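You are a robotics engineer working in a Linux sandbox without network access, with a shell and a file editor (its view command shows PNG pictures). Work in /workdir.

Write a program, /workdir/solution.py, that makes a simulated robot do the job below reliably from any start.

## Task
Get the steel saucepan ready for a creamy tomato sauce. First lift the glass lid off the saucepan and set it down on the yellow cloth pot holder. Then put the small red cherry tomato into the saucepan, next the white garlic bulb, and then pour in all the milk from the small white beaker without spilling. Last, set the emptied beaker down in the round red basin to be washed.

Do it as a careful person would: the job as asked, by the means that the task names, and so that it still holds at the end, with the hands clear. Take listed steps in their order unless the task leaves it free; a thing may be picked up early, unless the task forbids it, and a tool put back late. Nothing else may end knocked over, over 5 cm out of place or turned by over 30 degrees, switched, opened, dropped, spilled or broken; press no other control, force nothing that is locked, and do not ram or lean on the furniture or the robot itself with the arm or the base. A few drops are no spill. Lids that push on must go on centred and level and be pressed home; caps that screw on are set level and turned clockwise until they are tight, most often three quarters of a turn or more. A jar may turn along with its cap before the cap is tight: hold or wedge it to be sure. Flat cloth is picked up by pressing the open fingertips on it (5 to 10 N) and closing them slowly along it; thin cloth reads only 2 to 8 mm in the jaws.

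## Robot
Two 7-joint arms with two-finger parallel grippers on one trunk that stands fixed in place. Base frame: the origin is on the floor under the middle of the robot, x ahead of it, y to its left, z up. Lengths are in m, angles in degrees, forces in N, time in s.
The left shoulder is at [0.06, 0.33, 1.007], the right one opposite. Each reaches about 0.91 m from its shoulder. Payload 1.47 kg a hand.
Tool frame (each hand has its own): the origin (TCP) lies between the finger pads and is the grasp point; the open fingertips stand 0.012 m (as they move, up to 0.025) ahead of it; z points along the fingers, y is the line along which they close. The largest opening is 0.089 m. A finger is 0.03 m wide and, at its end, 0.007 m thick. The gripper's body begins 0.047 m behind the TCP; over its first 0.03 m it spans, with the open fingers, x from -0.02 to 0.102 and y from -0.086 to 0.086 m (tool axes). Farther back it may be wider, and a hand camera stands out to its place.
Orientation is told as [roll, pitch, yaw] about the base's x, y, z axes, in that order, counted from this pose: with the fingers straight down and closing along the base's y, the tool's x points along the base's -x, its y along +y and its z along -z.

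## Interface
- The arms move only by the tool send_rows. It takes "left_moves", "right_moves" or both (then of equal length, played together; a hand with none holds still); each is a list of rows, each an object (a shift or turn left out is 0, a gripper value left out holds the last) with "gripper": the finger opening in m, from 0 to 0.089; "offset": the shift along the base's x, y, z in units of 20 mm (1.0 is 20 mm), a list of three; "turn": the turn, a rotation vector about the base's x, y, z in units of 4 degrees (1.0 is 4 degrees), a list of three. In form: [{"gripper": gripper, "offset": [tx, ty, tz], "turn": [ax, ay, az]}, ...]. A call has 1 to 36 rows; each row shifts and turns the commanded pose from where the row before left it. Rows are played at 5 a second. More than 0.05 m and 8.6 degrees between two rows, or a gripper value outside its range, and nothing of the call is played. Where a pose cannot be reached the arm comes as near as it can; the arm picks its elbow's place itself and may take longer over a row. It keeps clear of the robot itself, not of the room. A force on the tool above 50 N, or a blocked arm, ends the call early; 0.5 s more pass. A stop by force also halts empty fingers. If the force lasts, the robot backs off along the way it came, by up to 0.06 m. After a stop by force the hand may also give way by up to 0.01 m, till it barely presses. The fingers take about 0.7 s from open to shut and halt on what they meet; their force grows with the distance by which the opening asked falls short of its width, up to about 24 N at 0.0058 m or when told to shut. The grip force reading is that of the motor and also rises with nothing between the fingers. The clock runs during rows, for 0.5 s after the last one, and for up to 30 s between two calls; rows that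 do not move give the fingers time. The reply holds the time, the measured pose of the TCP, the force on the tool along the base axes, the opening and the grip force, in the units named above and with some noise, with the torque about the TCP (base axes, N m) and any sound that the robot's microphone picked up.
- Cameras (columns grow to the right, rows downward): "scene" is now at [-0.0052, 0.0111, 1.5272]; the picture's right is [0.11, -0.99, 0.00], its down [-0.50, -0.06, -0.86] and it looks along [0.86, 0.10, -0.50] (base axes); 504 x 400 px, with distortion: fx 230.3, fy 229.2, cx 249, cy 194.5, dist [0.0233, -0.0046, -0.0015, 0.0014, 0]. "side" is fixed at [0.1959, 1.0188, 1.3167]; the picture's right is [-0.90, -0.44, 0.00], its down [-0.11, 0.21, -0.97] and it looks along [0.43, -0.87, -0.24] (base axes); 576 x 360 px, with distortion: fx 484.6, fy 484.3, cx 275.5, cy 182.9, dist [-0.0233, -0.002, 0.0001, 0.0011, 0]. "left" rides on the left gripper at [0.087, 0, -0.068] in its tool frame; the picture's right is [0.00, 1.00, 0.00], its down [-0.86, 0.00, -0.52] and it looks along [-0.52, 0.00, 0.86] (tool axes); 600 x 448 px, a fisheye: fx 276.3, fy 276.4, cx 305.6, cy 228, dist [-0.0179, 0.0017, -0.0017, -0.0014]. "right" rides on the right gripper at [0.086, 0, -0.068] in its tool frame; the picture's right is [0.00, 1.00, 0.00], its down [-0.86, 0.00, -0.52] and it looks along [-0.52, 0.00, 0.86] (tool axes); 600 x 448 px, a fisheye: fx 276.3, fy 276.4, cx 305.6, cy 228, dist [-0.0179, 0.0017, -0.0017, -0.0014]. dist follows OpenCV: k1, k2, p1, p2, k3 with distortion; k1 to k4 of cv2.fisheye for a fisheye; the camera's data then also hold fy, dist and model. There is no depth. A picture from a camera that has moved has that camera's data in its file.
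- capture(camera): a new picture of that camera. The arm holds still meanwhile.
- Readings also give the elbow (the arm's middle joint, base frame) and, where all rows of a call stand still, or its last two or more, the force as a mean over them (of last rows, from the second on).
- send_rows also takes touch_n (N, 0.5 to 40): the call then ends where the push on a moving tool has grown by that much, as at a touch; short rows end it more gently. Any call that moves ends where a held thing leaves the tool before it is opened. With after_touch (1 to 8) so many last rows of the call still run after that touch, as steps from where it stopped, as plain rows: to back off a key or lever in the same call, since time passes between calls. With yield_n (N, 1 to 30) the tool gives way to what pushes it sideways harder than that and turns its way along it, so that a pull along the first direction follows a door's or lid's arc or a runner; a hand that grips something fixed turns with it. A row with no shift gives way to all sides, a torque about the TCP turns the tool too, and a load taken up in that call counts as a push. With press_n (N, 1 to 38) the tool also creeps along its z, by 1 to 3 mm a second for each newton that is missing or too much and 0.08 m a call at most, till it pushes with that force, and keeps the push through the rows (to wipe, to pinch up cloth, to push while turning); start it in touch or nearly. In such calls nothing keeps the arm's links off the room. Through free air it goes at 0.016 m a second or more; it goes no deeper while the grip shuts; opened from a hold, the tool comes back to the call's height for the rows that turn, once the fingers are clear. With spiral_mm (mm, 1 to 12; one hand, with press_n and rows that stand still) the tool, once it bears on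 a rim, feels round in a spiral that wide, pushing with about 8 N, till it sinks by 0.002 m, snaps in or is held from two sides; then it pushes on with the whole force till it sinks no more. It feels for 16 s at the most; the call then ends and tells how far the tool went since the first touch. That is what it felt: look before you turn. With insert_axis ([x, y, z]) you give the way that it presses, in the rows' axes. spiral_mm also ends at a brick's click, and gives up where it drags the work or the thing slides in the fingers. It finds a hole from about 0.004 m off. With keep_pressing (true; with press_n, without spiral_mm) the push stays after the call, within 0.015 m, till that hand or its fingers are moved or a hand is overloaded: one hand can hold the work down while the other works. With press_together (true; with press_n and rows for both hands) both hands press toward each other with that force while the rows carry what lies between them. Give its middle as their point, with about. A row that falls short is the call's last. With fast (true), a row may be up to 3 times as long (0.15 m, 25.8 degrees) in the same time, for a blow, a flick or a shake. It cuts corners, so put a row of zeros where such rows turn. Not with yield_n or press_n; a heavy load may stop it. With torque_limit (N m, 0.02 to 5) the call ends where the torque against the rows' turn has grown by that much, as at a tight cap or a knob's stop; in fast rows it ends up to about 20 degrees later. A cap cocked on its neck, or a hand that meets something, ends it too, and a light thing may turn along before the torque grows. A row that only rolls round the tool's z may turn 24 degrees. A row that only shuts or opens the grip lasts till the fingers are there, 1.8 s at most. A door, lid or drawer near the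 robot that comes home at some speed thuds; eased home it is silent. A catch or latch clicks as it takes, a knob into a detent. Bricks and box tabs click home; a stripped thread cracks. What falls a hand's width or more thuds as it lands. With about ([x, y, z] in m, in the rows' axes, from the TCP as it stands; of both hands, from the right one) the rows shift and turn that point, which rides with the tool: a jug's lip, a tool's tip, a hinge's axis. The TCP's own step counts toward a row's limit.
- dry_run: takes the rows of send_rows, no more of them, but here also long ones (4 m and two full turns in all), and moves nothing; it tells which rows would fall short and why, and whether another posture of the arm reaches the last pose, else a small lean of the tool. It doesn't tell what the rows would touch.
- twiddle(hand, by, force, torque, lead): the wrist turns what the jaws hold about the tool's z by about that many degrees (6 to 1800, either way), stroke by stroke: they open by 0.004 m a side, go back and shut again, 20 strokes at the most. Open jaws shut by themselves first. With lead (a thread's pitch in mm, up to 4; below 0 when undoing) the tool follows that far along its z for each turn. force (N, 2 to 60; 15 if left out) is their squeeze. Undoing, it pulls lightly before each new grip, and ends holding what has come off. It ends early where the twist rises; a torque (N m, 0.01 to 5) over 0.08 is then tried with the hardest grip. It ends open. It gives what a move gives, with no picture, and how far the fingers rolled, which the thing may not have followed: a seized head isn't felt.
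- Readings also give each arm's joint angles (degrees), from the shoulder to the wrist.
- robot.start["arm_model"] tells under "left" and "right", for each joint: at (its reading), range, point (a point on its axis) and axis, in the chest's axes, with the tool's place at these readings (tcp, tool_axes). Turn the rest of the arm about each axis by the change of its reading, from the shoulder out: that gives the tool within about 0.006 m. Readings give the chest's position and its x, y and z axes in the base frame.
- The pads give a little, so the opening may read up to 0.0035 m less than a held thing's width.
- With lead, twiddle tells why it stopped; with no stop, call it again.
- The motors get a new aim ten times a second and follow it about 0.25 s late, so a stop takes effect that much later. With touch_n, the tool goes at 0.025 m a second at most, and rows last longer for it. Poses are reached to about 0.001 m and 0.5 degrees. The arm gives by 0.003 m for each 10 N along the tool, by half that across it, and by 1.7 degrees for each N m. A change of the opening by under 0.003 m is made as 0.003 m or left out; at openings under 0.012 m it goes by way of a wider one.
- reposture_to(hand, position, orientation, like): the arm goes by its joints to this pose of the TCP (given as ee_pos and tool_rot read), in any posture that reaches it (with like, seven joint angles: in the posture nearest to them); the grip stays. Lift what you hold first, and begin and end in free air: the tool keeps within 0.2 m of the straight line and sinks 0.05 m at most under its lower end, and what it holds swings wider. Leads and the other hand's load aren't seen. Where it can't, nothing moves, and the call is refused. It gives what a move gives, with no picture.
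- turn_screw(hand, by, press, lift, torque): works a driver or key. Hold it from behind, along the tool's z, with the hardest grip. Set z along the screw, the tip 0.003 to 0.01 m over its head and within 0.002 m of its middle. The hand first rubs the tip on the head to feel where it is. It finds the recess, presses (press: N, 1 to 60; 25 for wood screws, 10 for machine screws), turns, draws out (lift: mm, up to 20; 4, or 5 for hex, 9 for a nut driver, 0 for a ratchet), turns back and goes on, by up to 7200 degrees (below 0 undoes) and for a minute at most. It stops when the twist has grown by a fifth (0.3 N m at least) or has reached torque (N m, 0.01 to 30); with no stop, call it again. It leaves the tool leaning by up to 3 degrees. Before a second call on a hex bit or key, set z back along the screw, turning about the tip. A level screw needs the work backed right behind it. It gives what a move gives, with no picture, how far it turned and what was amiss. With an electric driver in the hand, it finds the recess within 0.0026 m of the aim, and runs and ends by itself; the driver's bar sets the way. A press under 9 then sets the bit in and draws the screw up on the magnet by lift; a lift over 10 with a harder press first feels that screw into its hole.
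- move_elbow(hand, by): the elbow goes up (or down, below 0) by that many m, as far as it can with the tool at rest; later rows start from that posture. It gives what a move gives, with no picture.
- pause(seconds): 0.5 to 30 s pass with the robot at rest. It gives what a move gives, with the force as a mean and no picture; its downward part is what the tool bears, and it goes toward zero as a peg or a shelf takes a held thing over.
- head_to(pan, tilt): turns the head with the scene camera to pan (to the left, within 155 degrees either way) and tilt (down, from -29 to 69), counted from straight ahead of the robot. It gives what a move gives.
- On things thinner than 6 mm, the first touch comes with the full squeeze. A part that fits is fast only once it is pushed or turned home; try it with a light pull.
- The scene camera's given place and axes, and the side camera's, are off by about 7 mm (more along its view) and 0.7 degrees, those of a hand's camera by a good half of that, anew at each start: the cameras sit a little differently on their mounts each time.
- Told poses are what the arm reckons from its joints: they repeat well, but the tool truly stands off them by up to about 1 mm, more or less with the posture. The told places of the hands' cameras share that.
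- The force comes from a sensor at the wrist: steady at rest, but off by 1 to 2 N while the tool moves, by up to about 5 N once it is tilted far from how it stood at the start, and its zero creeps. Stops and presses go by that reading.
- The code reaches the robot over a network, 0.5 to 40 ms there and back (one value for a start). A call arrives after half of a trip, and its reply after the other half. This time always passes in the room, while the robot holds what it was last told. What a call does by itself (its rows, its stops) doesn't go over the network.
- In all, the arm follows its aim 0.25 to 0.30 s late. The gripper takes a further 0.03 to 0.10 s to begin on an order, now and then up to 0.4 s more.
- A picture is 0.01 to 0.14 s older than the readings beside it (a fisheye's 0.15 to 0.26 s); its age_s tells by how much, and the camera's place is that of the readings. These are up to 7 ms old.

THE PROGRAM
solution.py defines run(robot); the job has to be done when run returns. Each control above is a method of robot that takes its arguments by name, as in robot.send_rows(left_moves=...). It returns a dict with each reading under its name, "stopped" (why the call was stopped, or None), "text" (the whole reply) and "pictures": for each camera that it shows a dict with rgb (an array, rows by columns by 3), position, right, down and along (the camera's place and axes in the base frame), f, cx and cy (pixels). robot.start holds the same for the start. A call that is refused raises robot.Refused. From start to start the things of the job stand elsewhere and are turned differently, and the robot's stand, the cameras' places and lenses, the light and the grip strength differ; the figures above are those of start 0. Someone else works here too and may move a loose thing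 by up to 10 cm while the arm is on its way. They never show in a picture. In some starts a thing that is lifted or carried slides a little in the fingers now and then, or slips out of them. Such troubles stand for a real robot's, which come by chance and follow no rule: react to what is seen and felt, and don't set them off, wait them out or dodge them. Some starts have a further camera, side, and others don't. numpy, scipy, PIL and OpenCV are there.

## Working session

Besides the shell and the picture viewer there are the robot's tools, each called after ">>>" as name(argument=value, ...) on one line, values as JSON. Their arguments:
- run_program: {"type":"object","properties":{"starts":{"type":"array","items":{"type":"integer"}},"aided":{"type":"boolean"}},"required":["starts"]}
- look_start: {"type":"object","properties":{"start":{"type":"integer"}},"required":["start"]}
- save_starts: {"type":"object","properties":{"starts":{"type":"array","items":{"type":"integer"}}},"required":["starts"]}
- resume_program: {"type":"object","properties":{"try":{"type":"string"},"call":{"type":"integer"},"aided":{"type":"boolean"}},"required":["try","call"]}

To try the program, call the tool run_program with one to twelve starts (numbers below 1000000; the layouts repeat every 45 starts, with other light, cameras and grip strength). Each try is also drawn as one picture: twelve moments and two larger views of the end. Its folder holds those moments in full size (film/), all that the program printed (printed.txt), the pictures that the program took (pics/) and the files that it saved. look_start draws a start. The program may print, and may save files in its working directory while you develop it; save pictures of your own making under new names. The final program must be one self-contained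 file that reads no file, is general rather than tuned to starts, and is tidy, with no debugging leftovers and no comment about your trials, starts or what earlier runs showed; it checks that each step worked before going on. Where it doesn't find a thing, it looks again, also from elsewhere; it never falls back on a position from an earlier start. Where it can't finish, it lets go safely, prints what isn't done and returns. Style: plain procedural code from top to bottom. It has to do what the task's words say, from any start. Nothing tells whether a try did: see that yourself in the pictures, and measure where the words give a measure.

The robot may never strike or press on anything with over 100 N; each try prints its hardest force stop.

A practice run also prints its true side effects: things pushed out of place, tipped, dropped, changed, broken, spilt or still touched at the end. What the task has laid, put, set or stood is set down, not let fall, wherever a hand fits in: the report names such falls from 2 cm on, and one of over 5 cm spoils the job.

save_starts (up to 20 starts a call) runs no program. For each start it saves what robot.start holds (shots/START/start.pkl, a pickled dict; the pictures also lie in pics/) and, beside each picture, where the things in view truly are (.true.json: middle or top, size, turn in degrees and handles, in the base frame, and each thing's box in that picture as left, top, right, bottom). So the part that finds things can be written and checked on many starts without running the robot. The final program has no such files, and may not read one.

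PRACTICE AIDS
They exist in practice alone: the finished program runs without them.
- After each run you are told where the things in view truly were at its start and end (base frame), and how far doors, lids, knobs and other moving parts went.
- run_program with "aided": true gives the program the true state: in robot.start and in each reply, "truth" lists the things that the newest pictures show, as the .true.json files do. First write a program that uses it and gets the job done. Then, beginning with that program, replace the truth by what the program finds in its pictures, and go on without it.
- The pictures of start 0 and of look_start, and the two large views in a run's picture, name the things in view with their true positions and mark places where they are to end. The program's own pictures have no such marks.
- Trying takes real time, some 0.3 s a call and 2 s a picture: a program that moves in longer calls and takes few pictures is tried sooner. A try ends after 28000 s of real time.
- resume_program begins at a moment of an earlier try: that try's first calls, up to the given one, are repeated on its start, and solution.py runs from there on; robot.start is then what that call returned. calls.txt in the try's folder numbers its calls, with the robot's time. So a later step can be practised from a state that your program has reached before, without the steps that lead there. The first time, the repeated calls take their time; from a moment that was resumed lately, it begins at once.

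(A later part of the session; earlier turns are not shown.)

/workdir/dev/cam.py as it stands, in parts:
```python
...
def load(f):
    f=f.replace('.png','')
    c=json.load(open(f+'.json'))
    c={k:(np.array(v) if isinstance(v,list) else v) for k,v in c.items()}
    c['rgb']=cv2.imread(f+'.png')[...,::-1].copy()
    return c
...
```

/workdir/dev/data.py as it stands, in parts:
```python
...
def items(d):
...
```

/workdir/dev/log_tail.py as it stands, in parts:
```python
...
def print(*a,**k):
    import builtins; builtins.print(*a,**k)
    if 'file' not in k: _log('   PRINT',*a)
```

>>> run_program(starts=[48,86,45,46,49,53,54,55,56,57,59,60], aided=true)

```text
start 48: the program ran to its end; ended at 454 s after 188 calls; force stops 0; side effects: none; picture: runs/015_start48/film.png
truly, at the start (base frame, m): saucepan lid middle [0.68, 0.27, 1.015], turned 0.0 degrees; yellow pot holder middle [0.719, -0.255, 0.905], its own corners [[0.797, -0.332, 0.903], [0.797, -0.331, 0.909], [0.612, -0.259, 0.909], [0.611, -0.263, 0.903]], 58% lying open; cherry tomato middle [0.544, -0.261, 0.914], turned 101.0 degrees; saucepan middle [0.68, 0.353, 0.949], turned 90.0 degrees; garlic bulb middle [0.54, -0.023, 0.926], turned 92.0 degrees; milk jug middle [0.538, 0.069, 0.943], turned -86.0 degrees; enamel basin middle [0.76, 0.0, 0.936], turned 0.0 degrees; microwave start button middle [0.72, -0.141, 1.489], slid to -0.0 (shut 0.0, open 0.002); microwave stop button middle [0.72, -0.097, 1.489], slid to -0.0 (shut 0.0, open 0.002)
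truly, at the end (base frame, m): saucepan lid middle [0.718, -0.251, 0.939], turned 14.0 degrees; yellow pot holder middle [0.719, -0.255, 0.905], its own corners [[0.797, -0.332, 0.903], [0.797, -0.33, 0.909], [0.612, -0.259, 0.909], [0.611, -0.263, 0.903]], 58% lying open; cherry tomato middle [0.726, 0.252, 0.918], turned -75.0 degrees; saucepan middle [0.68, 0.353, 0.949], turned 90.0 degrees; garlic bulb middle [0.68, 0.258, 0.921], turned -98.0 degrees; milk jug middle [0.776, 0.009, 0.947], turned -97.0 degrees; enamel basin middle [0.76, 0.0, 0.936], turned 0.0 degrees; cooker back left knob middle [0.45, -0.686, 0.833], turned to 0.0 degrees (shut 0.0, open 160.0); cooker front left knob middle [0.45, -0.57, 0.833], turned to 0.0 degrees (shut 0.0, open 160.0)
truly, parts that move: microwave start button slides from 0 (shut) to 2 (open) mm: -0 at the start, -0 to -0 on the way, -0 at the end; microwave stop button slides from 0 (shut) to 2 (open) mm: -0 at the start, -0 to -0 on the way, -0 at the end; cooker front left knob turns from 0 (shut) to 160 (open) degrees: 0 at the start, 0 to 0 on the way, 0 at the end; cooker back left knob turns from 0 (shut) to 160 (open) degrees: 0 at the start, 0 to 0 on the way, 0 at the end; cooker back right knob turns from 0 (shut) to 160 (open) degrees: 0 at the start, 0 to 0 on the way, 0 at the end; microwave time dial turns from 0 (shut) to 330 (open) degrees: -0 at the start, -0 to -0 on the way, -0 at the end; cooker gas cock turns from 0 (shut) to 90 (open) degrees: 90 at the start, 90 to 90 on the way, 90 at the end; right grocery cupboard door turns from 0 (shut) to 100 (open) degrees: 0 at the start, 0 to 0 on the way, 0 at the end
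Trying again: the lid is not where it was.
Trying again: the tomato is not where it was.
Trying again: the basin is not where it was.

start 86: the program ran to its end; ended at 425 s after 174 calls; force stops 0; side effects: none; picture: runs/015_start86/film.png
truly, at the start (base frame, m): saucepan lid middle [0.73, 0.22, 1.015], turned 0.0 degrees; yellow pot holder middle [0.769, -0.305, 0.905], its own corners [[0.847, -0.382, 0.903], [0.847, -0.381, 0.909], [0.662, -0.309, 0.909], [0.661, -0.313, 0.903]], 58% lying open; cherry tomato middle [0.587, -0.202, 0.914], turned -49.0 degrees; saucepan middle [0.73, 0.303, 0.949], turned 90.0 degrees; garlic bulb middle [0.596, -0.101, 0.926], turned -151.0 degrees; milk jug middle [0.605, 0.002, 0.943], turned -168.0 degrees; enamel basin middle [0.855, -0.064, 0.936], turned -83.0 degrees
truly, at the end (base frame, m): saucepan lid middle [0.773, -0.298, 0.939], turned -6.0 degrees; yellow pot holder middle [0.769, -0.305, 0.905], its own corners [[0.847, -0.382, 0.903], [0.847, -0.381, 0.909], [0.662, -0.309, 0.909], [0.661, -0.313, 0.903]], 58% lying open; cherry tomato middle [0.729, 0.227, 0.918], turned -77.0 degrees; saucepan middle [0.73, 0.303, 0.949], turned 90.0 degrees; garlic bulb middle [0.732, 0.271, 0.931], turned -80.0 degrees; milk jug middle [0.86, -0.064, 0.947], turned -145.0 degrees; enamel basin middle [0.855, -0.064, 0.936], turned -83.0 degrees
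truly, parts that move: cooker front left knob turns from 0 (shut) to 160 (open) degrees: 0 at the start, 0 to 0 on the way, 0 at the end; bread bin lid turns from 0 (shut) to 78 (open) degrees: -0 at the start, -0 to -0 on the way, -0 at the end; cooker back left knob turns from 0 (shut) to 160 (open) degrees: 0 at the start, 0 to 0 on the way, 0 at the end; cooker gas cock turns from 0 (shut) to 90 (open) degrees: 90 at the start, 90 to 90 on the way, 90 at the end; cooker back right knob turns from 0 (shut) to 160 (open) degrees: 0 at the start, 0 to 0 on the way, 0 at the end; microwave door turns from 0 (shut) to 100 (open) degrees: 0 at the start, 0 to 0 on the way, 0 at the end
Trying again: the tomato is not where it was.
Trying again: the garlic is not where it was.
Trying again: the beaker cannot be brought to the basin.
Trying again: the beaker is not where it was.

start 45: the program ran to its end; ended at 424 s after 179 calls; force stops 0; side effects: none; picture: runs/015_start45/film.png
truly, at the start (base frame, m): saucepan lid middle [0.68, 0.27, 1.015], turned 0.0 degrees; yellow pot holder middle [0.719, -0.255, 0.905], its own corners [[0.797, -0.332, 0.903], [0.797, -0.331, 0.909], [0.612, -0.259, 0.909], [0.611, -0.263, 0.903]], 58% lying open; cherry tomato middle [0.555, -0.307, 0.914], turned 55.0 degrees; saucepan middle [0.68, 0.353, 0.949], turned 90.0 degrees; garlic bulb middle [0.549, -0.197, 0.926], turned -58.0 degrees; milk jug middle [0.554, 0.098, 0.943], turned -171.0 degrees; enamel basin middle [0.834, 0.006, 0.936], turned 91.0 degrees; microwave start button middle [0.72, -0.141, 1.489], slid to -0.0 (shut 0.0, open 0.002); microwave stop button middle [0.72, -0.097, 1.489], slid to -0.0 (shut 0.0, open 0.002)
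truly, at the end (base frame, m): saucepan lid middle [0.717, -0.254, 0.939], turned -8.0 degrees; yellow pot holder middle [0.719, -0.255, 0.905], its own corners [[0.797, -0.332, 0.903], [0.797, -0.331, 0.909], [0.612, -0.259, 0.909], [0.611, -0.263, 0.903]], 58% lying open; cherry tomato middle [0.644, 0.323, 0.919], turned -118.0 degrees; saucepan middle [0.68, 0.353, 0.949], turned 90.0 degrees; garlic bulb middle [0.657, 0.243, 0.921], turned -88.0 degrees; milk jug middle [0.834, 0.006, 0.947], turned -138.0 degrees; enamel basin middle [0.834, 0.006, 0.936], turned 91.0 degrees; cooker back left knob middle [0.45, -0.686, 0.833], turned to 0.0 degrees (shut 0.0, open 160.0); cooker front left knob middle [0.45, -0.57, 0.833], turned to 0.0 degrees (shut 0.0, open 160.0)
truly, parts that move: microwave start button slides from 0 (shut) to 2 (open) mm: -0 at the start, -0 to -0 on the way, -0 at the end; microwave stop button slides from 0 (shut) to 2 (open) mm: -0 at the start, -0 to -0 on the way, -0 at the end; cooker front left knob turns from 0 (shut) to 160 (open) degrees: 0 at the start, 0 to 0 on the way, 0 at the end; cooker back left knob turns from 0 (shut) to 160 (open) degrees: 0 at the start, 0 to 0 on the way, 0 at the end; cooker back right knob turns from 0 (shut) to 160 (open) degrees: 0 at the start, 0 to 0 on the way, 0 at the end; cooker gas cock turns from 0 (shut) to 90 (open) degrees: 90 at the start, 90 to 90 on the way, 90 at the end; microwave time dial turns from 0 (shut) to 330 (open) degrees: -0 at the start, -0 to -0 on the way, -0 at the end; right grocery cupboard door turns from 0 (shut) to 100 (open) degrees: 0 at the start, 0 to 0 on the way, 0 at the end
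Trying again: the pan is not where it was.

start 46: the program ran to its end; ended at 416 s after 185 calls; force stops 0; side effects: none; picture: runs/015_start46/film.png
truly, at the start (base frame, m): saucepan lid middle [0.68, 0.27, 1.015], turned 0.0 degrees; yellow pot holder middle [0.719, -0.255, 0.905], its own corners [[0.797, -0.332, 0.903], [0.797, -0.331, 0.909], [0.612, -0.259, 0.909], [0.611, -0.263, 0.903]], 58% lying open; cherry tomato middle [0.55, -0.346, 0.914], turned -166.0 degrees; saucepan middle [0.68, 0.353, 0.949], turned 90.0 degrees; garlic bulb middle [0.563, -0.245, 0.926], turned -142.0 degrees; milk jug middle [0.546, 0.085, 0.943], turned -177.0 degrees; enamel basin middle [0.806, -0.002, 0.936], turned -13.0 degrees
truly, at the end (base frame, m): saucepan lid middle [0.72, -0.251, 0.939], turned -67.0 degrees; yellow pot holder middle [0.719, -0.255, 0.905], its own corners [[0.797, -0.332, 0.903], [0.797, -0.331, 0.909], [0.612, -0.259, 0.909], [0.611, -0.263, 0.903]], 58% lying open; cherry tomato middle [0.74, 0.269, 0.919], turned 160.0 degrees; saucepan middle [0.68, 0.353, 0.949], turned 90.0 degrees; garlic bulb middle [0.695, 0.268, 0.922], turned 22.0 degrees; milk jug middle [0.819, 0.002, 0.947], turned 167.0 degrees; enamel basin middle [0.806, -0.002, 0.936], turned -13.0 degrees; cooker back left knob middle [0.45, -0.686, 0.833], turned to 0.0 degrees (shut 0.0, open 160.0); cooker front left knob middle [0.45, -0.57, 0.833], turned to 0.0 degrees (shut 0.0, open 160.0)
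truly, parts that move: microwave start button slides from 0 (shut) to 2 (open) mm: -0 at the start, -0 to -0 on the way, -0 at the end; cooker front left knob turns from 0 (shut) to 160 (open) degrees: 0 at the start, 0 to 0 on the way, 0 at the end; cooker back left knob turns from 0 (shut) to 160 (open) degrees: 0 at the start, 0 to 0 on the way, 0 at the end; microwave stop button slides from 0 (shut) to 2 (open) mm: -0 at the start, -0 to -0 on the way, -0 at the end; microwave door turns from 0 (shut) to 100 (open) degrees: 0 at the start, 0 to 0 on the way, 0 at the end; cooker gas cock turns from 0 (shut) to 90 (open) degrees: 90 at the start, 90 to 90 on the way, 90 at the end; right grocery cupboard door turns from 0 (shut) to 100 (open) degrees: 0 at the start, 0 to 0 on the way, 0 at the end; bread bin lid turns from 0 (shut) to 78 (open) degrees: -0 at the start, -0 to -0 on the way, -0 at the end
Trying again: the lid is not where it was.
Trying again: the pan is not where it was.

start 49: the program ran to its end; ended at 435 s after 188 calls; force stops 0; side effects: none; picture: runs/015_start49/film.png
truly, at the start (base frame, m): saucepan lid middle [0.68, 0.32, 1.015], turned 0.0 degrees; yellow pot holder middle [0.719, -0.205, 0.905], its own corners [[0.797, -0.282, 0.903], [0.797, -0.281, 0.909], [0.612, -0.209, 0.909], [0.611, -0.213, 0.903]], 58% lying open; cherry tomato middle [0.584, -0.257, 0.914], turned 20.0 degrees; saucepan middle [0.68, 0.403, 0.949], turned 90.0 degrees; garlic bulb middle [0.584, 0.059, 0.926], turned 174.0 degrees; milk jug middle [0.547, 0.168, 0.943], turned 101.0 degrees; enamel basin middle [0.777, 0.028, 0.936], turned 174.0 degrees
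truly, at the end (base frame, m): saucepan lid middle [0.702, -0.2, 0.939], turned -18.0 degrees; yellow pot holder middle [0.719, -0.205, 0.905], its own corners [[0.797, -0.282, 0.903], [0.797, -0.281, 0.909], [0.612, -0.209, 0.908], [0.611, -0.213, 0.903]], 58% lying open; cherry tomato middle [0.619, 0.322, 0.919], turned 30.0 degrees; saucepan middle [0.68, 0.403, 0.949], turned 90.0 degrees; garlic bulb middle [0.663, 0.34, 0.921], turned -39.0 degrees; milk jug middle [0.794, 0.021, 0.947], turned 96.0 degrees; enamel basin middle [0.777, 0.028, 0.936], turned 174.0 degrees; cooker back left knob middle [0.45, -0.636, 0.833], turned to 0.0 degrees (shut 0.0, open 160.0); cooker back right knob middle [0.45, -0.753, 0.833], turned to 0.0 degrees (shut 0.0, open 160.0); cooker front left knob middle [0.45, -0.52, 0.833], turned to 0.0 degrees (shut 0.0, open 160.0)
truly, parts that move: microwave start button slides from 0 (shut) to 2 (open) mm: -0 at the start, -0 to -0 on the way, -0 at the end; cooker front left knob turns from 0 (shut) to 160 (open) degrees: 0 at the start, 0 to 0 on the way, 0 at the end; cooker back left knob turns from 0 (shut) to 160 (open) degrees: 0 at the start, 0 to 0 on the way, 0 at the end; cooker back right knob turns from 0 (shut) to 160 (open) degrees: 0 at the start, 0 to 0 on the way, 0 at the end; microwave stop button slides from 0 (shut) to 2 (open) mm: -0 at the start, -0 to -0 on the way, -0 at the end; cooker gas cock turns from 0 (shut) to 90 (open) degrees: 90 at the start, 90 to 90 on the way, 90 at the end; microwave door turns from 0 (shut) to 100 (open) degrees: 0 at the start, 0 to 0 on the way, 0 at the end; bread bin lid turns from 0 (shut) to 78 (open) degrees: -0 at the start, -0 to -0 on the way, -0 at the end
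Trying again: the lid is not where it was.
Trying again: the tomato is not where it was.
Trying again: the garlic is not where it was.
Trying again: the basin is not where it was.

start 53: the program ran to its end; ended at 448 s after 189 calls; force stops 0; side effects: none; picture: runs/015_start53/film.png
truly, at the start (base frame, m): saucepan lid middle [0.68, 0.27, 1.015], turned 0.0 degrees; yellow pot holder middle [0.719, -0.255, 0.905], its own corners [[0.797, -0.332, 0.903], [0.797, -0.331, 0.909], [0.612, -0.259, 0.909], [0.611, -0.263, 0.903]], 58% lying open; cherry tomato middle [0.549, -0.19, 0.914], turned 156.0 degrees; saucepan middle [0.68, 0.353, 0.949], turned 90.0 degrees; garlic bulb middle [0.554, 0.01, 0.926], turned 157.0 degrees; milk jug middle [0.57, 0.11, 0.943], turned 0.0 degrees; enamel basin middle [0.76, 0.0, 0.936], turned 0.0 degrees; microwave start button middle [0.72, -0.141, 1.489], slid to -0.0 (shut 0.0, open 0.002); microwave stop button middle [0.72, -0.097, 1.489], slid to -0.0 (shut 0.0, open 0.002)
truly, at the end (base frame, m): saucepan lid middle [0.722, -0.25, 0.939], turned 14.0 degrees; yellow pot holder middle [0.719, -0.255, 0.905], its own corners [[0.797, -0.332, 0.903], [0.797, -0.331, 0.909], [0.612, -0.259, 0.909], [0.611, -0.263, 0.903]], 58% lying open; cherry tomato middle [0.623, 0.267, 0.92], turned 170.0 degrees; saucepan middle [0.68, 0.353, 0.949], turned 90.0 degrees; garlic bulb middle [0.729, 0.272, 0.925], turned 2.0 degrees; milk jug middle [0.773, 0.007, 0.947], turned -16.0 degrees; enamel basin middle [0.76, 0.0, 0.936], turned 0.0 degrees; cooker back left knob middle [0.45, -0.686, 0.833], turned to 0.0 degrees (shut 0.0, open 160.0); cooker front left knob middle [0.45,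 -0.57, 0.833], turned to 0.0 degrees (shut 0.0, open 160.0)
truly, parts that move: microwave start button slides from 0 (shut) to 2 (open) mm: -0 at the start, -0 to -0 on the way, -0 at the end; microwave stop button slides from 0 (shut) to 2 (open) mm: -0 at the start, -0 to -0 on the way, -0 at the end; cooker front left knob turns from 0 (shut) to 160 (open) degrees: 0 at the start, 0 to 0 on the way, 0 at the end; cooker back left knob turns from 0 (shut) to 160 (open) degrees: 0 at the start, 0 to 0 on the way, 0 at the end; bread bin lid turns from 0 (shut) to 78 (open) degrees: -0 at the start, -0 to -0 on the way, -0 at the end; cooker back right knob turns from 0 (shut) to 160 (open) degrees: 0 at the start, 0 to 0 on the way, 0 at the end; cooker gas cock turns from 0 (shut) to 90 (open) degrees: 90 at the start, 90 to 90 on the way, 90 at the end; cooker front right knob turns from 0 (shut) to 160 (open) degrees: 0 at the start, 0 to 0 on the way, 0 at the end
Trying again: the lid is not where it was.
Trying again: the pan is not where it was.
Trying again: the garlic is not where it was.
Trying again: the basin is not where it was.

start 54: the program ran to its end; ended at 467 s after 192 calls; force stops 0; side effects: none; picture: runs/015_start54/film.png
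truly, at the start (base frame, m): saucepan lid middle [0.68, 0.22, 1.015], turned 0.0 degrees; yellow pot holder middle [0.719, -0.305, 0.905], its own corners [[0.797, -0.382, 0.903], [0.797, -0.381, 0.909], [0.612, -0.309, 0.909], [0.611, -0.313, 0.903]], 58% lying open; cherry tomato middle [0.591, -0.149, 0.914], turned 35.0 degrees; saucepan middle [0.68, 0.303, 0.949], turned 90.0 degrees; garlic bulb middle [0.548, -0.24, 0.926], turned 101.0 degrees; milk jug middle [0.56, 0.046, 0.943], turned 77.0 degrees; enamel basin middle [0.76, -0.05, 0.936], turned 0.0 degrees; microwave start button middle [0.72, -0.191, 1.489], slid to -0.0 (shut 0.0, open 0.002); microwave stop button middle [0.72, -0.147, 1.489], slid to -0.0 (shut 0.0, open 0.002)
truly, at the end (base frame, m): saucepan lid middle [0.718, -0.298, 0.939], turned -49.0 degrees; yellow pot holder middle [0.719, -0.305, 0.905], its own corners [[0.797, -0.382, 0.903], [0.797, -0.381, 0.909], [0.612, -0.309, 0.909], [0.611, -0.313, 0.903]], 58% lying open; cherry tomato middle [0.736, 0.204, 0.919], turned -158.0 degrees; saucepan middle [0.68, 0.303, 0.949], turned 90.0 degrees; garlic bulb middle [0.673, 0.179, 0.921], turned -48.0 degrees; milk jug middle [0.777, -0.044, 0.947], turned 62.0 degrees; enamel basin middle [0.76, -0.05, 0.936], turned 0.0 degrees; cooker front left knob middle [0.45, -0.62, 0.833], turned to 0.0 degrees (shut 0.0, open 160.0); cooker back left knob middle [0.45, -0.736, 0.833], turned to 0.0 degrees (shut 0.0, open 160.0)
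truly, parts that move: microwave start button slides from 0 (shut) to 2 (open) mm: -0 at the start, -0 to -0 on the way, -0 at the end; microwave stop button slides from 0 (shut) to 2 (open) mm: -0 at the start, -0 to -0 on the way, -0 at the end; cooker front left knob turns from 0 (shut) to 160 (open) degrees: 0 at the start, 0 to 0 on the way, 0 at the end; cooker back left knob turns from 0 (shut) to 160 (open) degrees: 0 at the start, 0 to 0 on the way, 0 at the end; bread bin lid turns from 0 (shut) to 78 (open) degrees: -0 at the start, -0 to -0 on the way, -0 at the end; cooker gas cock turns from 0 (shut) to 90 (open) degrees: 90 at the start, 90 to 90 on the way, 90 at the end; cooker back right knob turns from 0 (shut) to 160 (open) degrees: 0 at the start, 0 to 0 on the way, 0 at the end; microwave door turns from 0 (shut) to 100 (open) degrees: 0 at the start, 0 to 0 on the way, 0 at the end
Trying again: the lid is not where it was.
Trying again: the tomato is not where it was.
Trying again: the pan is not where it was.
Trying again: the basin is not where it was.

start 55: the program ran to its end; ended at 454 s after 191 calls; force stops 0; side effects: none; picture: runs/015_start55/film.png
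truly, at the start (base frame, m): saucepan lid middle [0.68, 0.22, 1.015], turned 0.0 degrees; yellow pot holder middle [0.719, -0.305, 0.905], its own corners [[0.797, -0.382, 0.903], [0.797, -0.381, 0.909], [0.612, -0.309, 0.909], [0.611, -0.313, 0.903]], 58% lying open; cherry tomato middle [0.542, -0.248, 0.914], turned -65.0 degrees; saucepan middle [0.68, 0.303, 0.949], turned 90.0 degrees; garlic bulb middle [0.536, -0.104, 0.926], turned -12.0 degrees; milk jug middle [0.565, 0.011, 0.943], turned 177.0 degrees; enamel basin middle [0.795, -0.03, 0.936], turned 92.0 degrees
truly, at the end (base frame, m): saucepan lid middle [0.718, -0.294, 0.939], turned -48.0 degrees; yellow pot holder middle [0.719, -0.305, 0.905], its own corners [[0.797, -0.382, 0.903], [0.797, -0.38, 0.909], [0.612, -0.309, 0.909], [0.611, -0.313, 0.903]], 58% lying open; cherry tomato middle [0.701, 0.282, 0.919], turned -109.0 degrees; saucepan middle [0.68, 0.303, 0.949], turned 90.0 degrees; garlic bulb middle [0.631, 0.234, 0.934], turned -15.0 degrees; milk jug middle [0.81, -0.023, 0.947], turned 164.0 degrees; enamel basin middle [0.795, -0.03, 0.936], turned 92.0 degrees; cooker front left knob middle [0.45, -0.62, 0.833], turned to 0.0 degrees (shut 0.0, open 160.0); cooker back left knob middle [0.45, -0.736, 0.833], turned to 0.0 degrees (shut 0.0, open 160.0)
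truly, parts that move: cooker front left knob turns from 0 (shut) to 160 (open) degrees: 0 at the start, 0 to 0 on the way, 0 at the end; cooker back left knob turns from 0 (shut) to 160 (open) degrees: 0 at the start, 0 to 0 on the way, 0 at the end; bread bin lid turns from 0 (shut) to 78 (open) degrees: -0 at the start, -0 to -0 on the way, -0 at the end; cooker gas cock turns from 0 (shut) to 90 (open) degrees: 90 at the start, 90 to 90 on the way, 90 at the end; cooker back right knob turns from 0 (shut) to 160 (open) degrees: 0 at the start, 0 to 0 on the way, 0 at the end; cooker front right knob turns from 0 (shut) to 160 (open) degrees: 0 at the start, 0 to 0 on the way, 0 at the end
Trying again: the lid is not where it was.
Trying again: the tomato is not where it was.
Trying again: the pan is not where it was.
Trying again: the left arm has no free way.

start 56: the program ran to its end; ended at 402 s after 165 calls; force stops 0; side effects: none; picture: runs/015_start56/film.png
truly, at the start (base frame, m): saucepan lid middle [0.68, 0.22, 1.015], turned 0.0 degrees; yellow pot holder middle [0.719, -0.305, 0.905], its own corners [[0.797, -0.382, 0.903], [0.797, -0.381, 0.909], [0.612, -0.309, 0.909], [0.611, -0.313, 0.903]], 58% lying open; cherry tomato middle [0.622, 0.049, 0.914], turned 59.0 degrees; saucepan middle [0.68, 0.303, 0.949], turned 90.0 degrees; garlic bulb middle [0.54, -0.287, 0.926], turned 158.0 degrees; milk jug middle [0.565, -0.065, 0.943], turned -59.0 degrees; enamel basin middle [0.817, -0.061, 0.936], turned -98.0 degrees; microwave stop button middle [0.72, -0.147, 1.489], slid to -0.0 (shut 0.0, open 0.002); microwave start button middle [0.72, -0.191, 1.489], slid to -0.0 (shut 0.0, open 0.002)
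truly, at the end (base frame, m): saucepan lid middle [0.719, -0.3, 0.939], turned -30.0 degrees; yellow pot holder middle [0.719, -0.305, 0.905], its own corners [[0.797, -0.382, 0.903], [0.797, -0.381, 0.909], [0.612, -0.309, 0.909], [0.611, -0.313, 0.903]], 58% lying open; cherry tomato middle [0.697, 0.189, 0.919], turned -85.0 degrees; saucepan middle [0.68, 0.303, 0.949], turned 90.0 degrees; garlic bulb middle [0.683, 0.266, 0.921], turned 98.0 degrees; milk jug middle [0.824, -0.045, 0.947], turned -77.0 degrees; enamel basin middle [0.817, -0.061, 0.936], turned -98.0 degrees; cooker front left knob middle [0.45, -0.62, 0.833], turned to 0.0 degrees (shut 0.0, open 160.0); cooker back left knob middle [0.45, -0.736, 0.833], turned to 0.0 degrees (shut 0.0, open 160.0)
truly, parts that move: microwave stop button slides from 0 (shut) to 2 (open) mm: -0 at the start, -0 to -0 on the way, -0 at the end; microwave start button slides from 0 (shut) to 2 (open) mm: -0 at the start, -0 to -0 on the way, -0 at the end; cooker front left knob turns from 0 (shut) to 160 (open) degrees: 0 at the start, 0 to 0 on the way, 0 at the end; cooker back left knob turns from 0 (shut) to 160 (open) degrees: 0 at the start, 0 to 0 on the way, 0 at the end; bread bin lid turns from 0 (shut) to 78 (open) degrees: -0 at the start, -0 to -0 on the way, -0 at the end; microwave door turns from 0 (shut) to 100 (open) degrees: 0 at the start, 0 to 0 on the way, 0 at the end; cooker gas cock turns from 0 (shut) to 90 (open) degrees: 90 at the start, 90 to 90 on the way, 90 at the end; cooker back right knob turns from 0 (shut) to 160 (open) degrees: 0 at the start, 0 to 0 on the way, 0 at the end
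Trying again: the beaker is not where it was.

start 57: the program ran to its end; ended at 372 s after 157 calls; force stops 0; side effects: spilled 8 ml or g; something was spilt; picture: runs/015_start57/film.png
truly, at the start (base frame, m): saucepan lid middle [0.68, 0.27, 1.015], turned 0.0 degrees; yellow pot holder middle [0.719, -0.255, 0.905], its own corners [[0.797, -0.332, 0.903], [0.797, -0.331, 0.909], [0.612, -0.259, 0.909], [0.611, -0.263, 0.903]], 58% lying open; cherry tomato middle [0.582, -0.186, 0.914], turned -85.0 degrees; saucepan middle [0.68, 0.353, 0.949], turned 90.0 degrees; garlic bulb middle [0.61, -0.094, 0.926], turned 161.0 degrees; milk jug middle [0.544, 0.116, 0.943], turned 118.0 degrees; enamel basin middle [0.827, -0.004, 0.936], turned 95.0 degrees
truly, at the end (base frame, m): saucepan lid middle [0.718, -0.252, 0.939], turned -8.0 degrees; yellow pot holder middle [0.719, -0.255, 0.905], its own corners [[0.798, -0.332, 0.903], [0.797, -0.331, 0.909], [0.612, -0.259, 0.909], [0.611, -0.263, 0.903]], 58% lying open; cherry tomato middle [0.669, 0.329, 0.919], turned -38.0 degrees; saucepan middle [0.68, 0.353, 0.949], turned 90.0 degrees; garlic bulb middle [0.694, 0.221, 0.934], turned 66.0 degrees; milk jug middle [0.826, 0.0, 0.947], turned -172.0 degrees; enamel basin middle [0.827, -0.004, 0.936], turned 95.0 degrees; cooker back left knob middle [0.45, -0.686, 0.833], turned to 0.0 degrees (shut 0.0, open 160.0); cooker front left knob middle [0.45, -0.57, 0.833], turned to 0.0 degrees (shut 0.0, open 160.0)
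truly, parts that move: microwave start button slides from 0 (shut) to 2 (open) mm: -0 at the start, -0 to -0 on the way, -0 at the end; cooker front left knob turns from 0 (shut) to 160 (open) degrees: 0 at the start, 0 to 0 on the way, 0 at the end; cooker back left knob turns from 0 (shut) to 160 (open) degrees: 0 at the start, 0 to 0 on the way, 0 at the end; microwave stop button slides from 0 (shut) to 2 (open) mm: -0 at the start, -0 to -0 on the way, -0 at the end; bread bin lid turns from 0 (shut) to 78 (open) degrees: -0 at the start, -0 to -0 on the way, -0 at the end; cooker back right knob turns from 0 (shut) to 160 (open) degrees: 0 at the start, 0 to 0 on the way, 0 at the end; cooker gas cock turns from 0 (shut) to 90 (open) degrees: 90 at the start, 90 to 90 on the way, 90 at the end; microwave door turns from 0 (shut) to 100 (open) degrees: 0 at the start, 0 to 0 on the way, 0 at the end
Trying again: the lid is not where it was.
Trying again: the tomato is not where it was.
Trying again: the garlic is not where it was.
Trying again: the beaker cannot be lifted there.
Trying again: the beaker slipped out.

start 59: the program ran to its end; ended at 368 s after 164 calls; force stops 0; side effects: none; picture: runs/015_start59/film.png
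truly, at the start (base frame, m): saucepan lid middle [0.361, 0.601, 1.015], turned 45.0 degrees; yellow pot holder middle [0.759, 0.257, 0.905], its own corners [[0.869, 0.258, 0.903], [0.868, 0.259, 0.909], [0.687, 0.179, 0.909], [0.688, 0.175, 0.903]], 58% lying open; cherry tomato middle [0.644, 0.155, 0.914], turned -171.0 degrees; saucepan middle [0.302, 0.66, 0.949], turned 135.0 degrees; garlic bulb middle [0.504, 0.281, 0.926], turned -146.0 degrees; milk jug middle [0.397, 0.367, 0.943], turned 45.0 degrees; enamel basin middle [0.631, 0.484, 0.936], turned -37.0 degrees; microwave door middle [0.502, 0.539, 1.591], turned to 0.0 degrees (shut 0.0, open 100.0)
truly, at the end (base frame, m): saucepan lid middle [0.757, 0.265, 0.939], turned -3.0 degrees; yellow pot holder middle [0.759, 0.257, 0.905], its own corners [[0.869, 0.258, 0.903], [0.868, 0.259, 0.909], [0.687, 0.179, 0.909], [0.688, 0.175, 0.903]], 58% lying open; cherry tomato middle [0.386, 0.609, 0.919], turned -123.0 degrees; saucepan middle [0.302, 0.66, 0.949], turned 135.0 degrees; garlic bulb middle [0.333, 0.617, 0.922], turned 46.0 degrees; milk jug middle [0.645, 0.489, 0.947], turned 75.0 degrees; enamel basin middle [0.631, 0.484, 0.936], turned -37.0 degrees; bread bin lid middle [-0.031, 1.021, 1.016], turned to -0.0 degrees (shut 0.0, open 78.0)
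truly, parts that move: microwave door turns from 0 (shut) to 100 (open) degrees: 0 at the start, 0 to 0 on the way, 0 at the end; bread bin lid turns from 0 (shut) to 78 (open) degrees: -0 at the start, -0 to -0 on the way, -0 at the end; cooker front left knob turns from 0 (shut) to 160 (open) degrees: 0 at the start, 0 to 0 on the way, 0 at the end; cooker gas cock turns from 0 (shut) to 90 (open) degrees: 90 at the start, 90 to 90 on the way, 90 at the end; right grocery cupboard door turns from 0 (shut) to 100 (open) degrees: 0 at the start, 0 to 0 on the way, 0 at the end
Trying again: the lid is not where it was.
Trying again: the tomato is not where it was.
Trying again: the basin is not where it was.

start 60: the program ran to its end; ended at 459 s after 186 calls; force stops 0; side effects: none; picture: runs/015_start60/film.png
truly, at the start (base frame, m): saucepan lid middle [0.68, 0.27, 1.015], turned 0.0 degrees; yellow pot holder middle [0.719, -0.255, 0.905], its own corners [[0.797, -0.332, 0.903], [0.797, -0.331, 0.909], [0.612, -0.259, 0.909], [0.611, -0.263, 0.903]], 58% lying open; cherry tomato middle [0.566, -0.286, 0.914], turned -105.0 degrees; saucepan middle [0.68, 0.353, 0.949], turned 90.0 degrees; garlic bulb middle [0.589, -0.1, 0.926], turned -73.0 degrees; milk jug middle [0.551, 0.086, 0.943], turned -155.0 degrees; enamel basin middle [0.81, 0.023, 0.936], turned 87.0 degrees
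truly, at the end (base frame, m): saucepan lid middle [0.715, -0.25, 0.939], turned 13.0 degrees; yellow pot holder middle [0.719, -0.255, 0.905], its own corners [[0.797, -0.332, 0.903], [0.797, -0.33, 0.909], [0.612, -0.259, 0.909], [0.611, -0.263, 0.903]], 58% lying open; cherry tomato middle [0.72, 0.235, 0.919], turned -178.0 degrees; saucepan middle [0.68, 0.353, 0.949], turned 90.0 degrees; garlic bulb middle [0.661, 0.265, 0.921], turned -177.0 degrees; milk jug middle [0.821, 0.018, 0.947], turned -131.0 degrees; enamel basin middle [0.81, 0.023, 0.936], turned 87.0 degrees; cooker back left knob middle [0.45, -0.686, 0.833], turned to 0.0 degrees (shut 0.0, open 160.0); cooker front left knob middle [0.45, -0.57, 0.833], turned to 0.0 degrees (shut 0.0, open 160.0)
truly, parts that move: cooker front left knob turns from 0 (shut) to 160 (open) degrees: 0 at the start, 0 to 0 on the way, 0 at the end; cooker back left knob turns from 0 (shut) to 160 (open) degrees: 0 at the start, 0 to 0 on the way, 0 at the end; cooker gas cock turns from 0 (shut) to 90 (open) degrees: 90 at the start, 90 to 90 on the way, 90 at the end; right grocery cupboard door turns from 0 (shut) to 100 (open) degrees: 0 at the start, 0 to 0 on the way, 0 at the end; bread bin lid turns from 0 (shut) to 78 (open) degrees: -0 at the start, -0 to -0 on the way, -0 at the end; microwave door turns from 0 (shut) to 100 (open) degrees: 0 at the start, 0 to 0 on the way, 0 at the end
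Trying again: the lid is not where it was.
Trying again: the tomato is not where it was.
Trying again: the garlic is not where it was.
Trying again: the pan is not where it was.
```

```bash
cd /workdir && awk '/plan \(.beaker/{f=1} f' runs/015_start57/log.txt | cut -c1-330; grep FAKE runs/015_start57/log.txt
```

```text
   plan ('beaker', 'basin', []) (('left', 39, 1), None) edge 0.508 az -0.1
99 repost l 0 {} t 223.0 [0.6173, 0.224, 1.0975] [-9.0, 24.9, -170.1] w 0.0652 0.1 F [0.3, 0.4, 0.2] [-0.08, 0.08, -0.01] q [16, 3, 2, 100, -22, 61, 37]  
100 repost l 0 {} t 224.7 [0.4665, 0.1237, 1.0593] [0.0, 51.1, -173.7] w 0.0652 0.0 F [0.1, 0.8, 0.5] [-0.07, 0.14, -0.09] q [16, -29, 18, 145, -48, 30, 77]  
101 send_r l 4 {} t 226.5 [0.4665, 0.124, 1.06] [0.1, 51.1, -173.7] w 0.0889 0.1 F [0.2, 1.0, 0.4] [-0.08, 0.13, -0.11] q [16, -29, 18, 145, -48, 30, 76]  
102 capture left
   look left [] cam 0.90 beaker 0.98[0.544, 0.117, 0.9] | tomato 1.08[0.728, 0.266, 0.903] | garlic 0.41
103 send_r l 7 {'touch_n': 8} t 231.5 [0.4978, 0.1126, 0.99] [0.1, 51.1, -174.1] w 0.0889 0.1 F [0.0, 0.7, 0.6] [-0.07, 0.13, -0.08] q [5, -17, 26, 143, -69, 24, 97]  
104 capture left
   look left [] cam 0.90 beaker 0.98[0.544, 0.117, 0.9]
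105 send_r l 5 {'touch_n': 5} t 234.4 [0.5363, 0.1159, 0.958] [0.0, 50.6, -173.7] w 0.0889 0.1 F [-0.1, 1.0, 0.5] [-0.09, 0.11, -0.11] q [1, -5, 27, 137, -82, 24, 106]  
106 capture left
   look left [] cam 0.90 beaker 0.92[0.545, 0.117, 0.9]
107 send_r l 2 {'touch_n': 5} t 235.8 [0.5376, 0.1161, 0.9585] [0.0, 51.1, -174.1] w 0.0889 0.0 F [0.2, 0.7, 0.2] [-0.06, 0.1, -0.08] q [1, -5, 27, 137, -84, 24, 108]  
108 pause l 0 {} t 237.3 [0.5375, 0.116, 0.9585] [0.0, 51.1, -174.1] w 0.0889 0.1 F [0.0, 0.8, 0.3] [-0.07, 0.1, -0.09] q [1, -5, 27, 137, -84, 24, 108]  
109 send_r l 3 {} t 238.6 [0.5375, 0.116, 0.9585] [0.0, 51.1, -174.1] w 0.0799 0.0 F [0.2, 0.9, 0.2] [-0.08, 0.1, -0.1] q [1, -5, 27, 137, -84, 24, 108]  
110 send_r l 5 {} t 240.4 [0.5374, 0.116, 0.9586] [0.0, 51.1, -174.1] w 0.0727 27.9 F [-0.1, 0.8, 0.2] [-0.07, 0.08, -0.1] q [1, -5, 27, 137, -84, 24, 108]  
111 send_r l 4 {} t 241.8 [0.5375, 0.1165, 0.9835] [0.1, 51.1, -174.1] w 0.0727 26.9 F [0.3, 0.8, -1.5] [-0.07, 0.13, -0.1] q [1, -9, 26, 137, -76, 23, 100]  
112 pause l 0 {} t 243.3 [0.5374, 0.1164, 0.9834] [0.0, 51.1, -174.1] w 0.0727 28.0 F [0.3, 0.7, -1.5] [-0.06, 0.14, -0.09] q [1, -9, 26, 137, -76, 23, 100]  
113 send_r l 11 {} t 245.4 [0.5381, 0.1159, 1.0887] [0.1, 51.2, -174.2] w 0.0176 2.8 F [0.2, 0.6, 0.3] [-0.04, 0.12, -0.07] q [8, -18, 20, 132, -48, 29, 71] stopped in row 9 (left hand): the held thing left the tool; the commanded pose is now the measured one ['stopped in row 9 (left hand): the held thing left the tool; the comm
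   PRINT Trying again: the beaker cannot be lifted there.
114 send_r l 6 {} t 247.6 [0.4748, 0.1096, 1.1048] [0.1, 51.2, -173.6] w 0.0 21.2 F [0.3, 0.7, 0.3] [-0.06, 0.13, -0.08] q [14, -29, 21, 138, -40, 35, 69]  
115 send_r l 10 {} t 251.7 [0.4748, 0.1094, 1.1051] [0.1, 50.7, -173.7] w 0.0889 0.1 F [0.3, 0.6, 0.3] [-0.05, 0.12, -0.07] q [14, -29, 20, 138, -40, 35, 68]  
   PRINT Trying again: the beaker slipped out.
116 capture left
   look left [] cam 0.90 pan 1.05[0.682, 0.271, 0.9] | beaker 0.91[0.547, 0.084, 0.9] | tomato 1.07[0.728, 0.266, 0.903] | garlic 0.47
117 repost l 0 {} t 254.6 [0.6081, 0.1488, 1.1896] [0.1, 39.9, 170.9] w 0.0889 0.1 F [0.3, 0.3, 0.0] [-0.01, 0.09, -0.04] q [22, -8, -1, 106, -11, 43, 17]  
118 send_r l 3 {} t 255.8 [0.6082, 0.1491, 1.1898] [0.1, 40.0, 171.0] w 0.0889 0.1 F [0.3, 0.3, 0.0] [0.0, 0.1, -0.02] q [22, -8, -1, 106, -11, 43, 17]  
119 capture left
   look left ['basin'] cam 0.90 basin 0.95[0.826, 0.001, 0.9] | pan 1.01[0.682, 0.271, 0.9] | lid 1.01[0.719, -0.25, 0.91] | cloth 1.40[0.722, -0.254, 0.9] | beaker 0.99[0.547, 0.084, 0.9] | tomato 1.12[0.728, 0.266, 0.903] | garlic 0.74[0.676, 0.271, 0.903]
   plan ('beaker', 'basin', [('left', 39, 1)]) (('left', 39, -1), None) edge 0.508 az -0.1
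120 repost l 0 {} t 282.2 [0.5456, 0.1333, 1.1222] [3.8, 40.0, 144.6] w 0.0889 0.0 F [0.2, -0.2, -0.3] [0.07, 0.08, 0.0] q [28, -17, -9, 125, 21, 36, -31]  
121 repost l 0 {} t 283.9 [0.4905, 0.1387, 1.0605] [-0.1, 51.4, 123.3] w 0.0889 0.0 F [0.2, -0.3, -0.5] [0.06, 0.1, -0.01] q [33, -26, -16, 142, 52, 30, -79]  
122 send_r l 3 {} t 285.1 [0.4905, 0.1385, 1.0602] [0.0, 51.2, 123.4] w 0.0889 0.0 F [0.3, -0.2, -0.6] [0.04, 0.1, -0.01] q [33, -26, -16, 142, 52, 30, -79]  
123 capture left
   look left [] cam 0.90 beaker 1.03[0.548, 0.085, 0.9] | tomato 1.01[0.728, 0.266, 0.903] | garlic 0.45
124 send_r l 7 {'touch_n': 8} t 289.8 [0.5226, 0.1236, 0.9897] [-0.3, 50.8, 123.2] w 0.0889 0.1 F [0.2, -0.1, -0.5] [0.05, 0.09, -0.01] q [41, -12, -22, 139, 71, 26, -98]  
125 capture left
   look left [] cam 0.90 beaker 1.01[0.548, 0.083, 0.9]
126 send_r l 5 {'touch_n': 5} t 292.8 [0.5439, 0.0906, 0.9581] [0.3, 51.2, 123.1] w 0.0889 0.0 F [0.4, -0.1, -0.5] [0.06, 0.1, -0.03] q [43, -2, -21, 133, 84, 27, -108]  
127 capture left
   look left [] cam 0.90 beaker 0.97[0.548, 0.083, 0.9]
128 send_r l 2 {'touch_n': 5} t 294.2 [0.5439, 0.0893, 0.9581] [-0.2, 50.7, 123.2] w 0.0889 0.1 F [0.4, -0.1, -0.7] [0.03, 0.09, -0.03] q [43, -2, -21, 133, 84, 25, -107]  
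129 pause l 0 {} t 295.7 [0.5439, 0.0894, 0.9581] [-0.1, 50.7, 123.3] w 0.0889 0.0 F [0.3, -0.1, -0.9] [0.01, 0.07, -0.02] q [43, -2, -21, 133, 84, 25, -107]  
130 send_r l 3 {} t 297.1 [0.5439, 0.0894, 0.9581] [-0.1, 50.7, 123.3] w 0.0799 0.0 F [0.4, 0.0, -0.8] [0.01, 0.09, -0.04] q [43, -2, -21, 133, 84, 25, -107]  
131 send_r l 5 {} t 298.8 [0.5438, 0.0895, 0.9582] [-0.1, 50.8, 123.3] w 0.0727 28.0 F [0.3, -0.2, -0.7] [0.03, 0.08, -0.03] q [43, -2, -21, 133, 84, 26, -107]  
132 send_r l 4 {} t 300.2 [0.5435, 0.0894, 0.9836] [-0.1, 50.7, 123.3] w 0.0727 27.4 F [0.2, 0.1, -2.5] [0.03, 0.08, -0.03] q [43, -5, -20, 133, 76, 25, -99]  
133 pause l 0 {} t 301.7 [0.5436, 0.0894, 0.9835] [-0.1, 50.7, 123.3] w 0.0727 27.9 F [0.4, -0.1, -2.6] [0.03, 0.09, -0.05] q [43, -5, -20, 133, 76, 25, -99]  
134 send_r l 11 {} t 304.5 [0.5439, 0.0899, 1.1058] [-0.1, 50.8, 123.3] w 0.0727 27.5 F [0.2, 0.0, -2.5] [0.03, 0.08, -0.02] q [37, -14, -16, 127, 48, 33, -70]  
135 capture left
   seat 0.79 [-0.  0. -1.]
136 send_r l 13 {} t 308.2 [0.5768, 0.241, 1.1054] [0.3, 50.8, 144.8] w 0.0716 25.4 F [0.1, 0.0, -2.3] [0.03, 0.06, -0.01] q [26, -19, -19, 132, 41, 26, -61]  
137 capture left
   seat 0.80 [ 1. -1. -2.]
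   look left [] cam 0.90 pan 1.15[0.681, 0.272, 0.9] | tomato 0.76[0.728, 0.266, 0.903] | garlic 0.39
138 pause l 0 {} t 310.6 [0.5768, 0.2408, 1.1054] [0.3, 50.8, 144.8] w 0.0716 24.9 F [0.0, 0.1, -2.2] [0.04, 0.07, -0.01] q [26, -19, -19, 132, 41, 26, -61]  
139 send_r l 7 {} t 312.5 [0.6494, 0.2364, 1.0851] [11.7, 50.2, 159.7] w 0.0716 25.3 F [0.0, 0.2, -1.9] [0.05, 0.08, -0.01] q [28, -3, -23, 119, 54, 28, -62]  
140 send_r l 36 {} t 320.3 [0.6689, 0.2239, 1.079] [57.0, 11.1, -132.1] w 0.0716 24.8 F [0.1, 0.1, -1.7] [0.06, 0.09, -0.01] q [28, 1, -21, 117, 73, 25, -10]  
141 send_r l 36 {} t 328.1 [0.6861, 0.2527, 1.0694] [50.6, -46.7, -94.3] w 0.0716 23.4 F [0.3, 0.1, -0.6] [0.05, 0.1, -0.04] q [23, 4, -22, 115, 90, 31, 39]  
142 send_r l 18 {} t 332.3 [0.6869, 0.2545, 1.0746] [47.4, -51.0, -89.5] w 0.0716 23.6 F [0.1, 0.3, -0.7] [0.02, 0.09, -0.05] q [23, 4, -22, 115, 90, 31, 44]  
143 send_r l 36 {} t 340.1 [0.6527, 0.2314, 1.0836] [23.3, 47.7, 174.5] w 0.0716 24.0 F [0.2, 0.1, -0.5] [0.05, 0.1, -0.02] q [24, -2, -18, 118, 56, 28, -54]  
144 send_r l 2 {} t 341.1 [0.6496, 0.2359, 1.0848] [14.6, 49.3, 163.5] w 0.0716 23.8 F [0.0, 0.2, -0.5] [0.02, 0.07, -0.03] q [24, -3, -19, 119, 54, 28, -59]  
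145 send_r l 7 {} t 343.0 [0.5769, 0.2408, 1.1058] [0.5, 51.2, 144.8] w 0.0716 24.0 F [0.1, 0.3, -0.7] [0.03, 0.08, -0.03] q [28, -19, -20, 132, 41, 26, -61]  
146 pause l 0 {} t 344.5 [0.577, 0.2409, 1.1059] [0.5, 51.2, 144.8] w 0.0716 24.1 F [0.3, 0.4, -0.6] [0.02, 0.1, -0.06] q [28, -19, -20, 132, 41, 26, -61]  
147 send_r l 23 {} t 350.7 [0.7675, 0.039, 1.1069] [-0.7, 50.9, 146.1] w 0.0716 23.9 F [-0.1, 0.3, -0.6] [0.03, 0.06, -0.02] q [34, 28, -16, 80, 37, 26, -37]  
148 capture left
   seat 0.81 [ 1. -2. -2.]
   look left [] cam 0.90 basin 1.13[0.827, 0.0, 0.9] | lid 1.02[0.719, -0.25, 0.91] | cloth 1.83[0.722, -0.254, 0.9]
149 send_r l 6 {} t 353.6 [0.8195, 0.0046, 1.1065] [-0.1, 51.2, 146.6] w 0.0716 24.0 F [0.1, 0.4, -0.7] [0.01, 0.07, -0.05] q [31, 44, -17, 55, 34, 34, -29]  
150 send_r l 13 {'touch_n': 5} t 359.6 [0.8205, 0.0051, 0.9762] [0.4, 50.8, 147.1] w 0.0716 24.2 F [0.0, 0.1, -0.7] [0.03, 0.06, -0.01] q [30, 48, -10, 67, 44, 18, -43]  
151 send_r l 20 {'touch_n': 3} t 362.7 [0.8203, 0.0053, 0.963] [0.4, 50.8, 147.1] w 0.0716 23.8 F [0.3, 0.2, 0.6] [0.0, 0.06, -0.01] q [29, 49, -8, 68, 44, 17, -44] stopped in row 13 (left hand): the force on the tool changed by as much as was asked; the commanded pose now lies on the row's line, as far along as the tool got ["s
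152 send_r l 4 {} t 364.5 [0.8201, 0.0053, 0.9632] [0.5, 50.8, 147.1] w 0.0889 0.0 F [0.2, 0.2, -0.1] [0.04, 0.11, -0.03] q [29, 49, -8, 68, 44, 17, -44]  
153 send_r l 5 {} t 366.1 [0.7878, 0.0268, 0.9942] [0.5, 50.8, 147.1] w 0.0889 0.1 F [0.3, 0.1, -0.2] [0.04, 0.1, -0.04] q [29, 38, -7, 81, 46, 15, -48]  
154 send_r l 4 {} t 367.5 [0.7875, 0.0267, 1.0603] [0.5, 50.8, 147.1] w 0.0889 0.1 F [0.3, 0.4, -0.6] [-0.02, 0.07, -0.06] q [31, 34, -12, 77, 39, 23, -39]  
155 capture left
   look left [] cam 0.90 basin 1.10[0.827, -0.002, 0.9] | lid 0.99[0.719, -0.25, 0.91] | cloth 1.82[0.722, -0.254, 0.9] | beaker 1.00[0.828, 0.002, 0.904]
156 repost l 0 {} t 370.1 [0.6184, 0.5184, 1.1766] [10.5, 36.1, -164.5] w 0.0889 0.0 F [0.0, 0.4, 0.0] [-0.02, 0.04, -0.03] q [-10, -3, -13, 100, 19, 49, -19]  
157 repost l 0 {} t 371.8 [0.2042, 0.638, 1.1765] [0.1, 19.9, -114.8] w 0.0886 0.1 F [-0.1, 0.9, 0.5] [-0.15, 0.0, 0.0] q [-64, -40, -1, 123, 0, 77, 1]  
   FAKE lid [ 0.05  -0.032  0.   ]
   FAKE tomato [-0.052 -0.007  0.   ]
   FAKE garlic [-0.047  0.082  0.   ]
   FAKE basin [-0.059  0.008  0.   ]
```

```bash
cd /workdir && ls runs/015_start57/pics | grep png | tail -16 | tr '\n' ' '; sed -n 111,116p runs/015_start57/calls.txt | cut -c1-300; python3 - <<'E'
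import json
T=json.load(open('runs/015_start57/truths.json'))
for k,v in T.items():
    if int(k)>100:
        for t in v['truth']:
            if 'milk' in t['name']: print(k,{a:b for a,b in t.items() if a not in('box',)})
E
```

```text
103_left.png 106_left.png 116_left.png 123_left.png 128_left.png 130_left.png 132_left.png 144_left.png 147_left.png 152_left.png 154_left.png 156_left.png 165_left.png 167_left.png 180_left.png 188_left.png 111 241.8 s send_rows
112 243.3 s pause
113 245.4 s send_rows
114 247.6 s send_rows
115 251.7 s send_rows
116 251.8 s capture
102 {'name': 'milk jug', 'centre': [0.544, 0.116, 0.943], 'size': [0.076, 0.076, 0.085], 'yaw': 118.0, 'tilt': 0, 'foot_top_z': [0.9, 0.985]}
104 {'name': 'milk jug', 'centre': [0.544, 0.116, 0.943], 'size': [0.076, 0.076, 0.085], 'yaw': 118.0, 'tilt': 0, 'foot_top_z': [0.9, 0.985]}
106 {'name': 'milk jug', 'centre': [0.544, 0.116, 0.943], 'size': [0.076, 0.076, 0.085], 'yaw': 118.0, 'tilt': 0, 'foot_top_z': [0.9, 0.985]}
116 {'name': 'milk jug', 'centre': [0.547, 0.083, 0.943], 'size': [0.076, 0.076, 0.085], 'yaw': 162.0, 'tilt': 0, 'foot_top_z': [0.9, 0.985]}
119 {'name': 'milk jug', 'centre': [0.547, 0.083, 0.943], 'size': [0.076, 0.076, 0.085], 'yaw': 162.0, 'tilt': 0, 'foot_top_z': [0.9, 0.985]}
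123 {'name': 'milk jug', 'centre': [0.547, 0.083, 0.943], 'size': [0.076, 0.076, 0.085], 'yaw': 162.0, 'tilt': 0, 'foot_top_z': [0.9, 0.985]}
125 {'name': 'milk jug', 'centre': [0.547, 0.083, 0.943], 'size': [0.076, 0.076, 0.085], 'yaw': 162.0, 'tilt': 0, 'foot_top_z': [0.9, 0.985]}
127 {'name': 'milk jug', 'centre': [0.547, 0.083, 0.943], 'size': [0.076, 0.076, 0.085], 'yaw': 162.0, 'tilt': 0, 'foot_top_z': [0.9, 0.985]}
135 {'name': 'milk jug', 'centre': [0.547, 0.083, 1.09], 'size': [0.076, 0.076, 0.085], 'yaw': 162.0, 'tilt': 0, 'foot_top_z': [1.048, 1.133]}
137 {'name': 'milk jug', 'centre': [0.584, 0.235, 1.09], 'size': [0.076, 0.076, 0.085], 'yaw': -174.0, 'tilt': 1, 'foot_top_z': [1.046, 1.133]}
148 {'name': 'milk jug', 'centre': [0.774, 0.034, 1.091], 'size': [0.076, 0.076, 0.085], 'yaw': -172.0, 'tilt': 2, 'foot_top_z': [1.047, 1.135]}
155 {'name': 'milk jug', 'centre': [0.826, 0.0, 0.947], 'size': [0.076, 0.076, 0.085], 'yaw': -172.0, 'tilt': 0, 'foot_top_z': [0.904, 0.989]}
```

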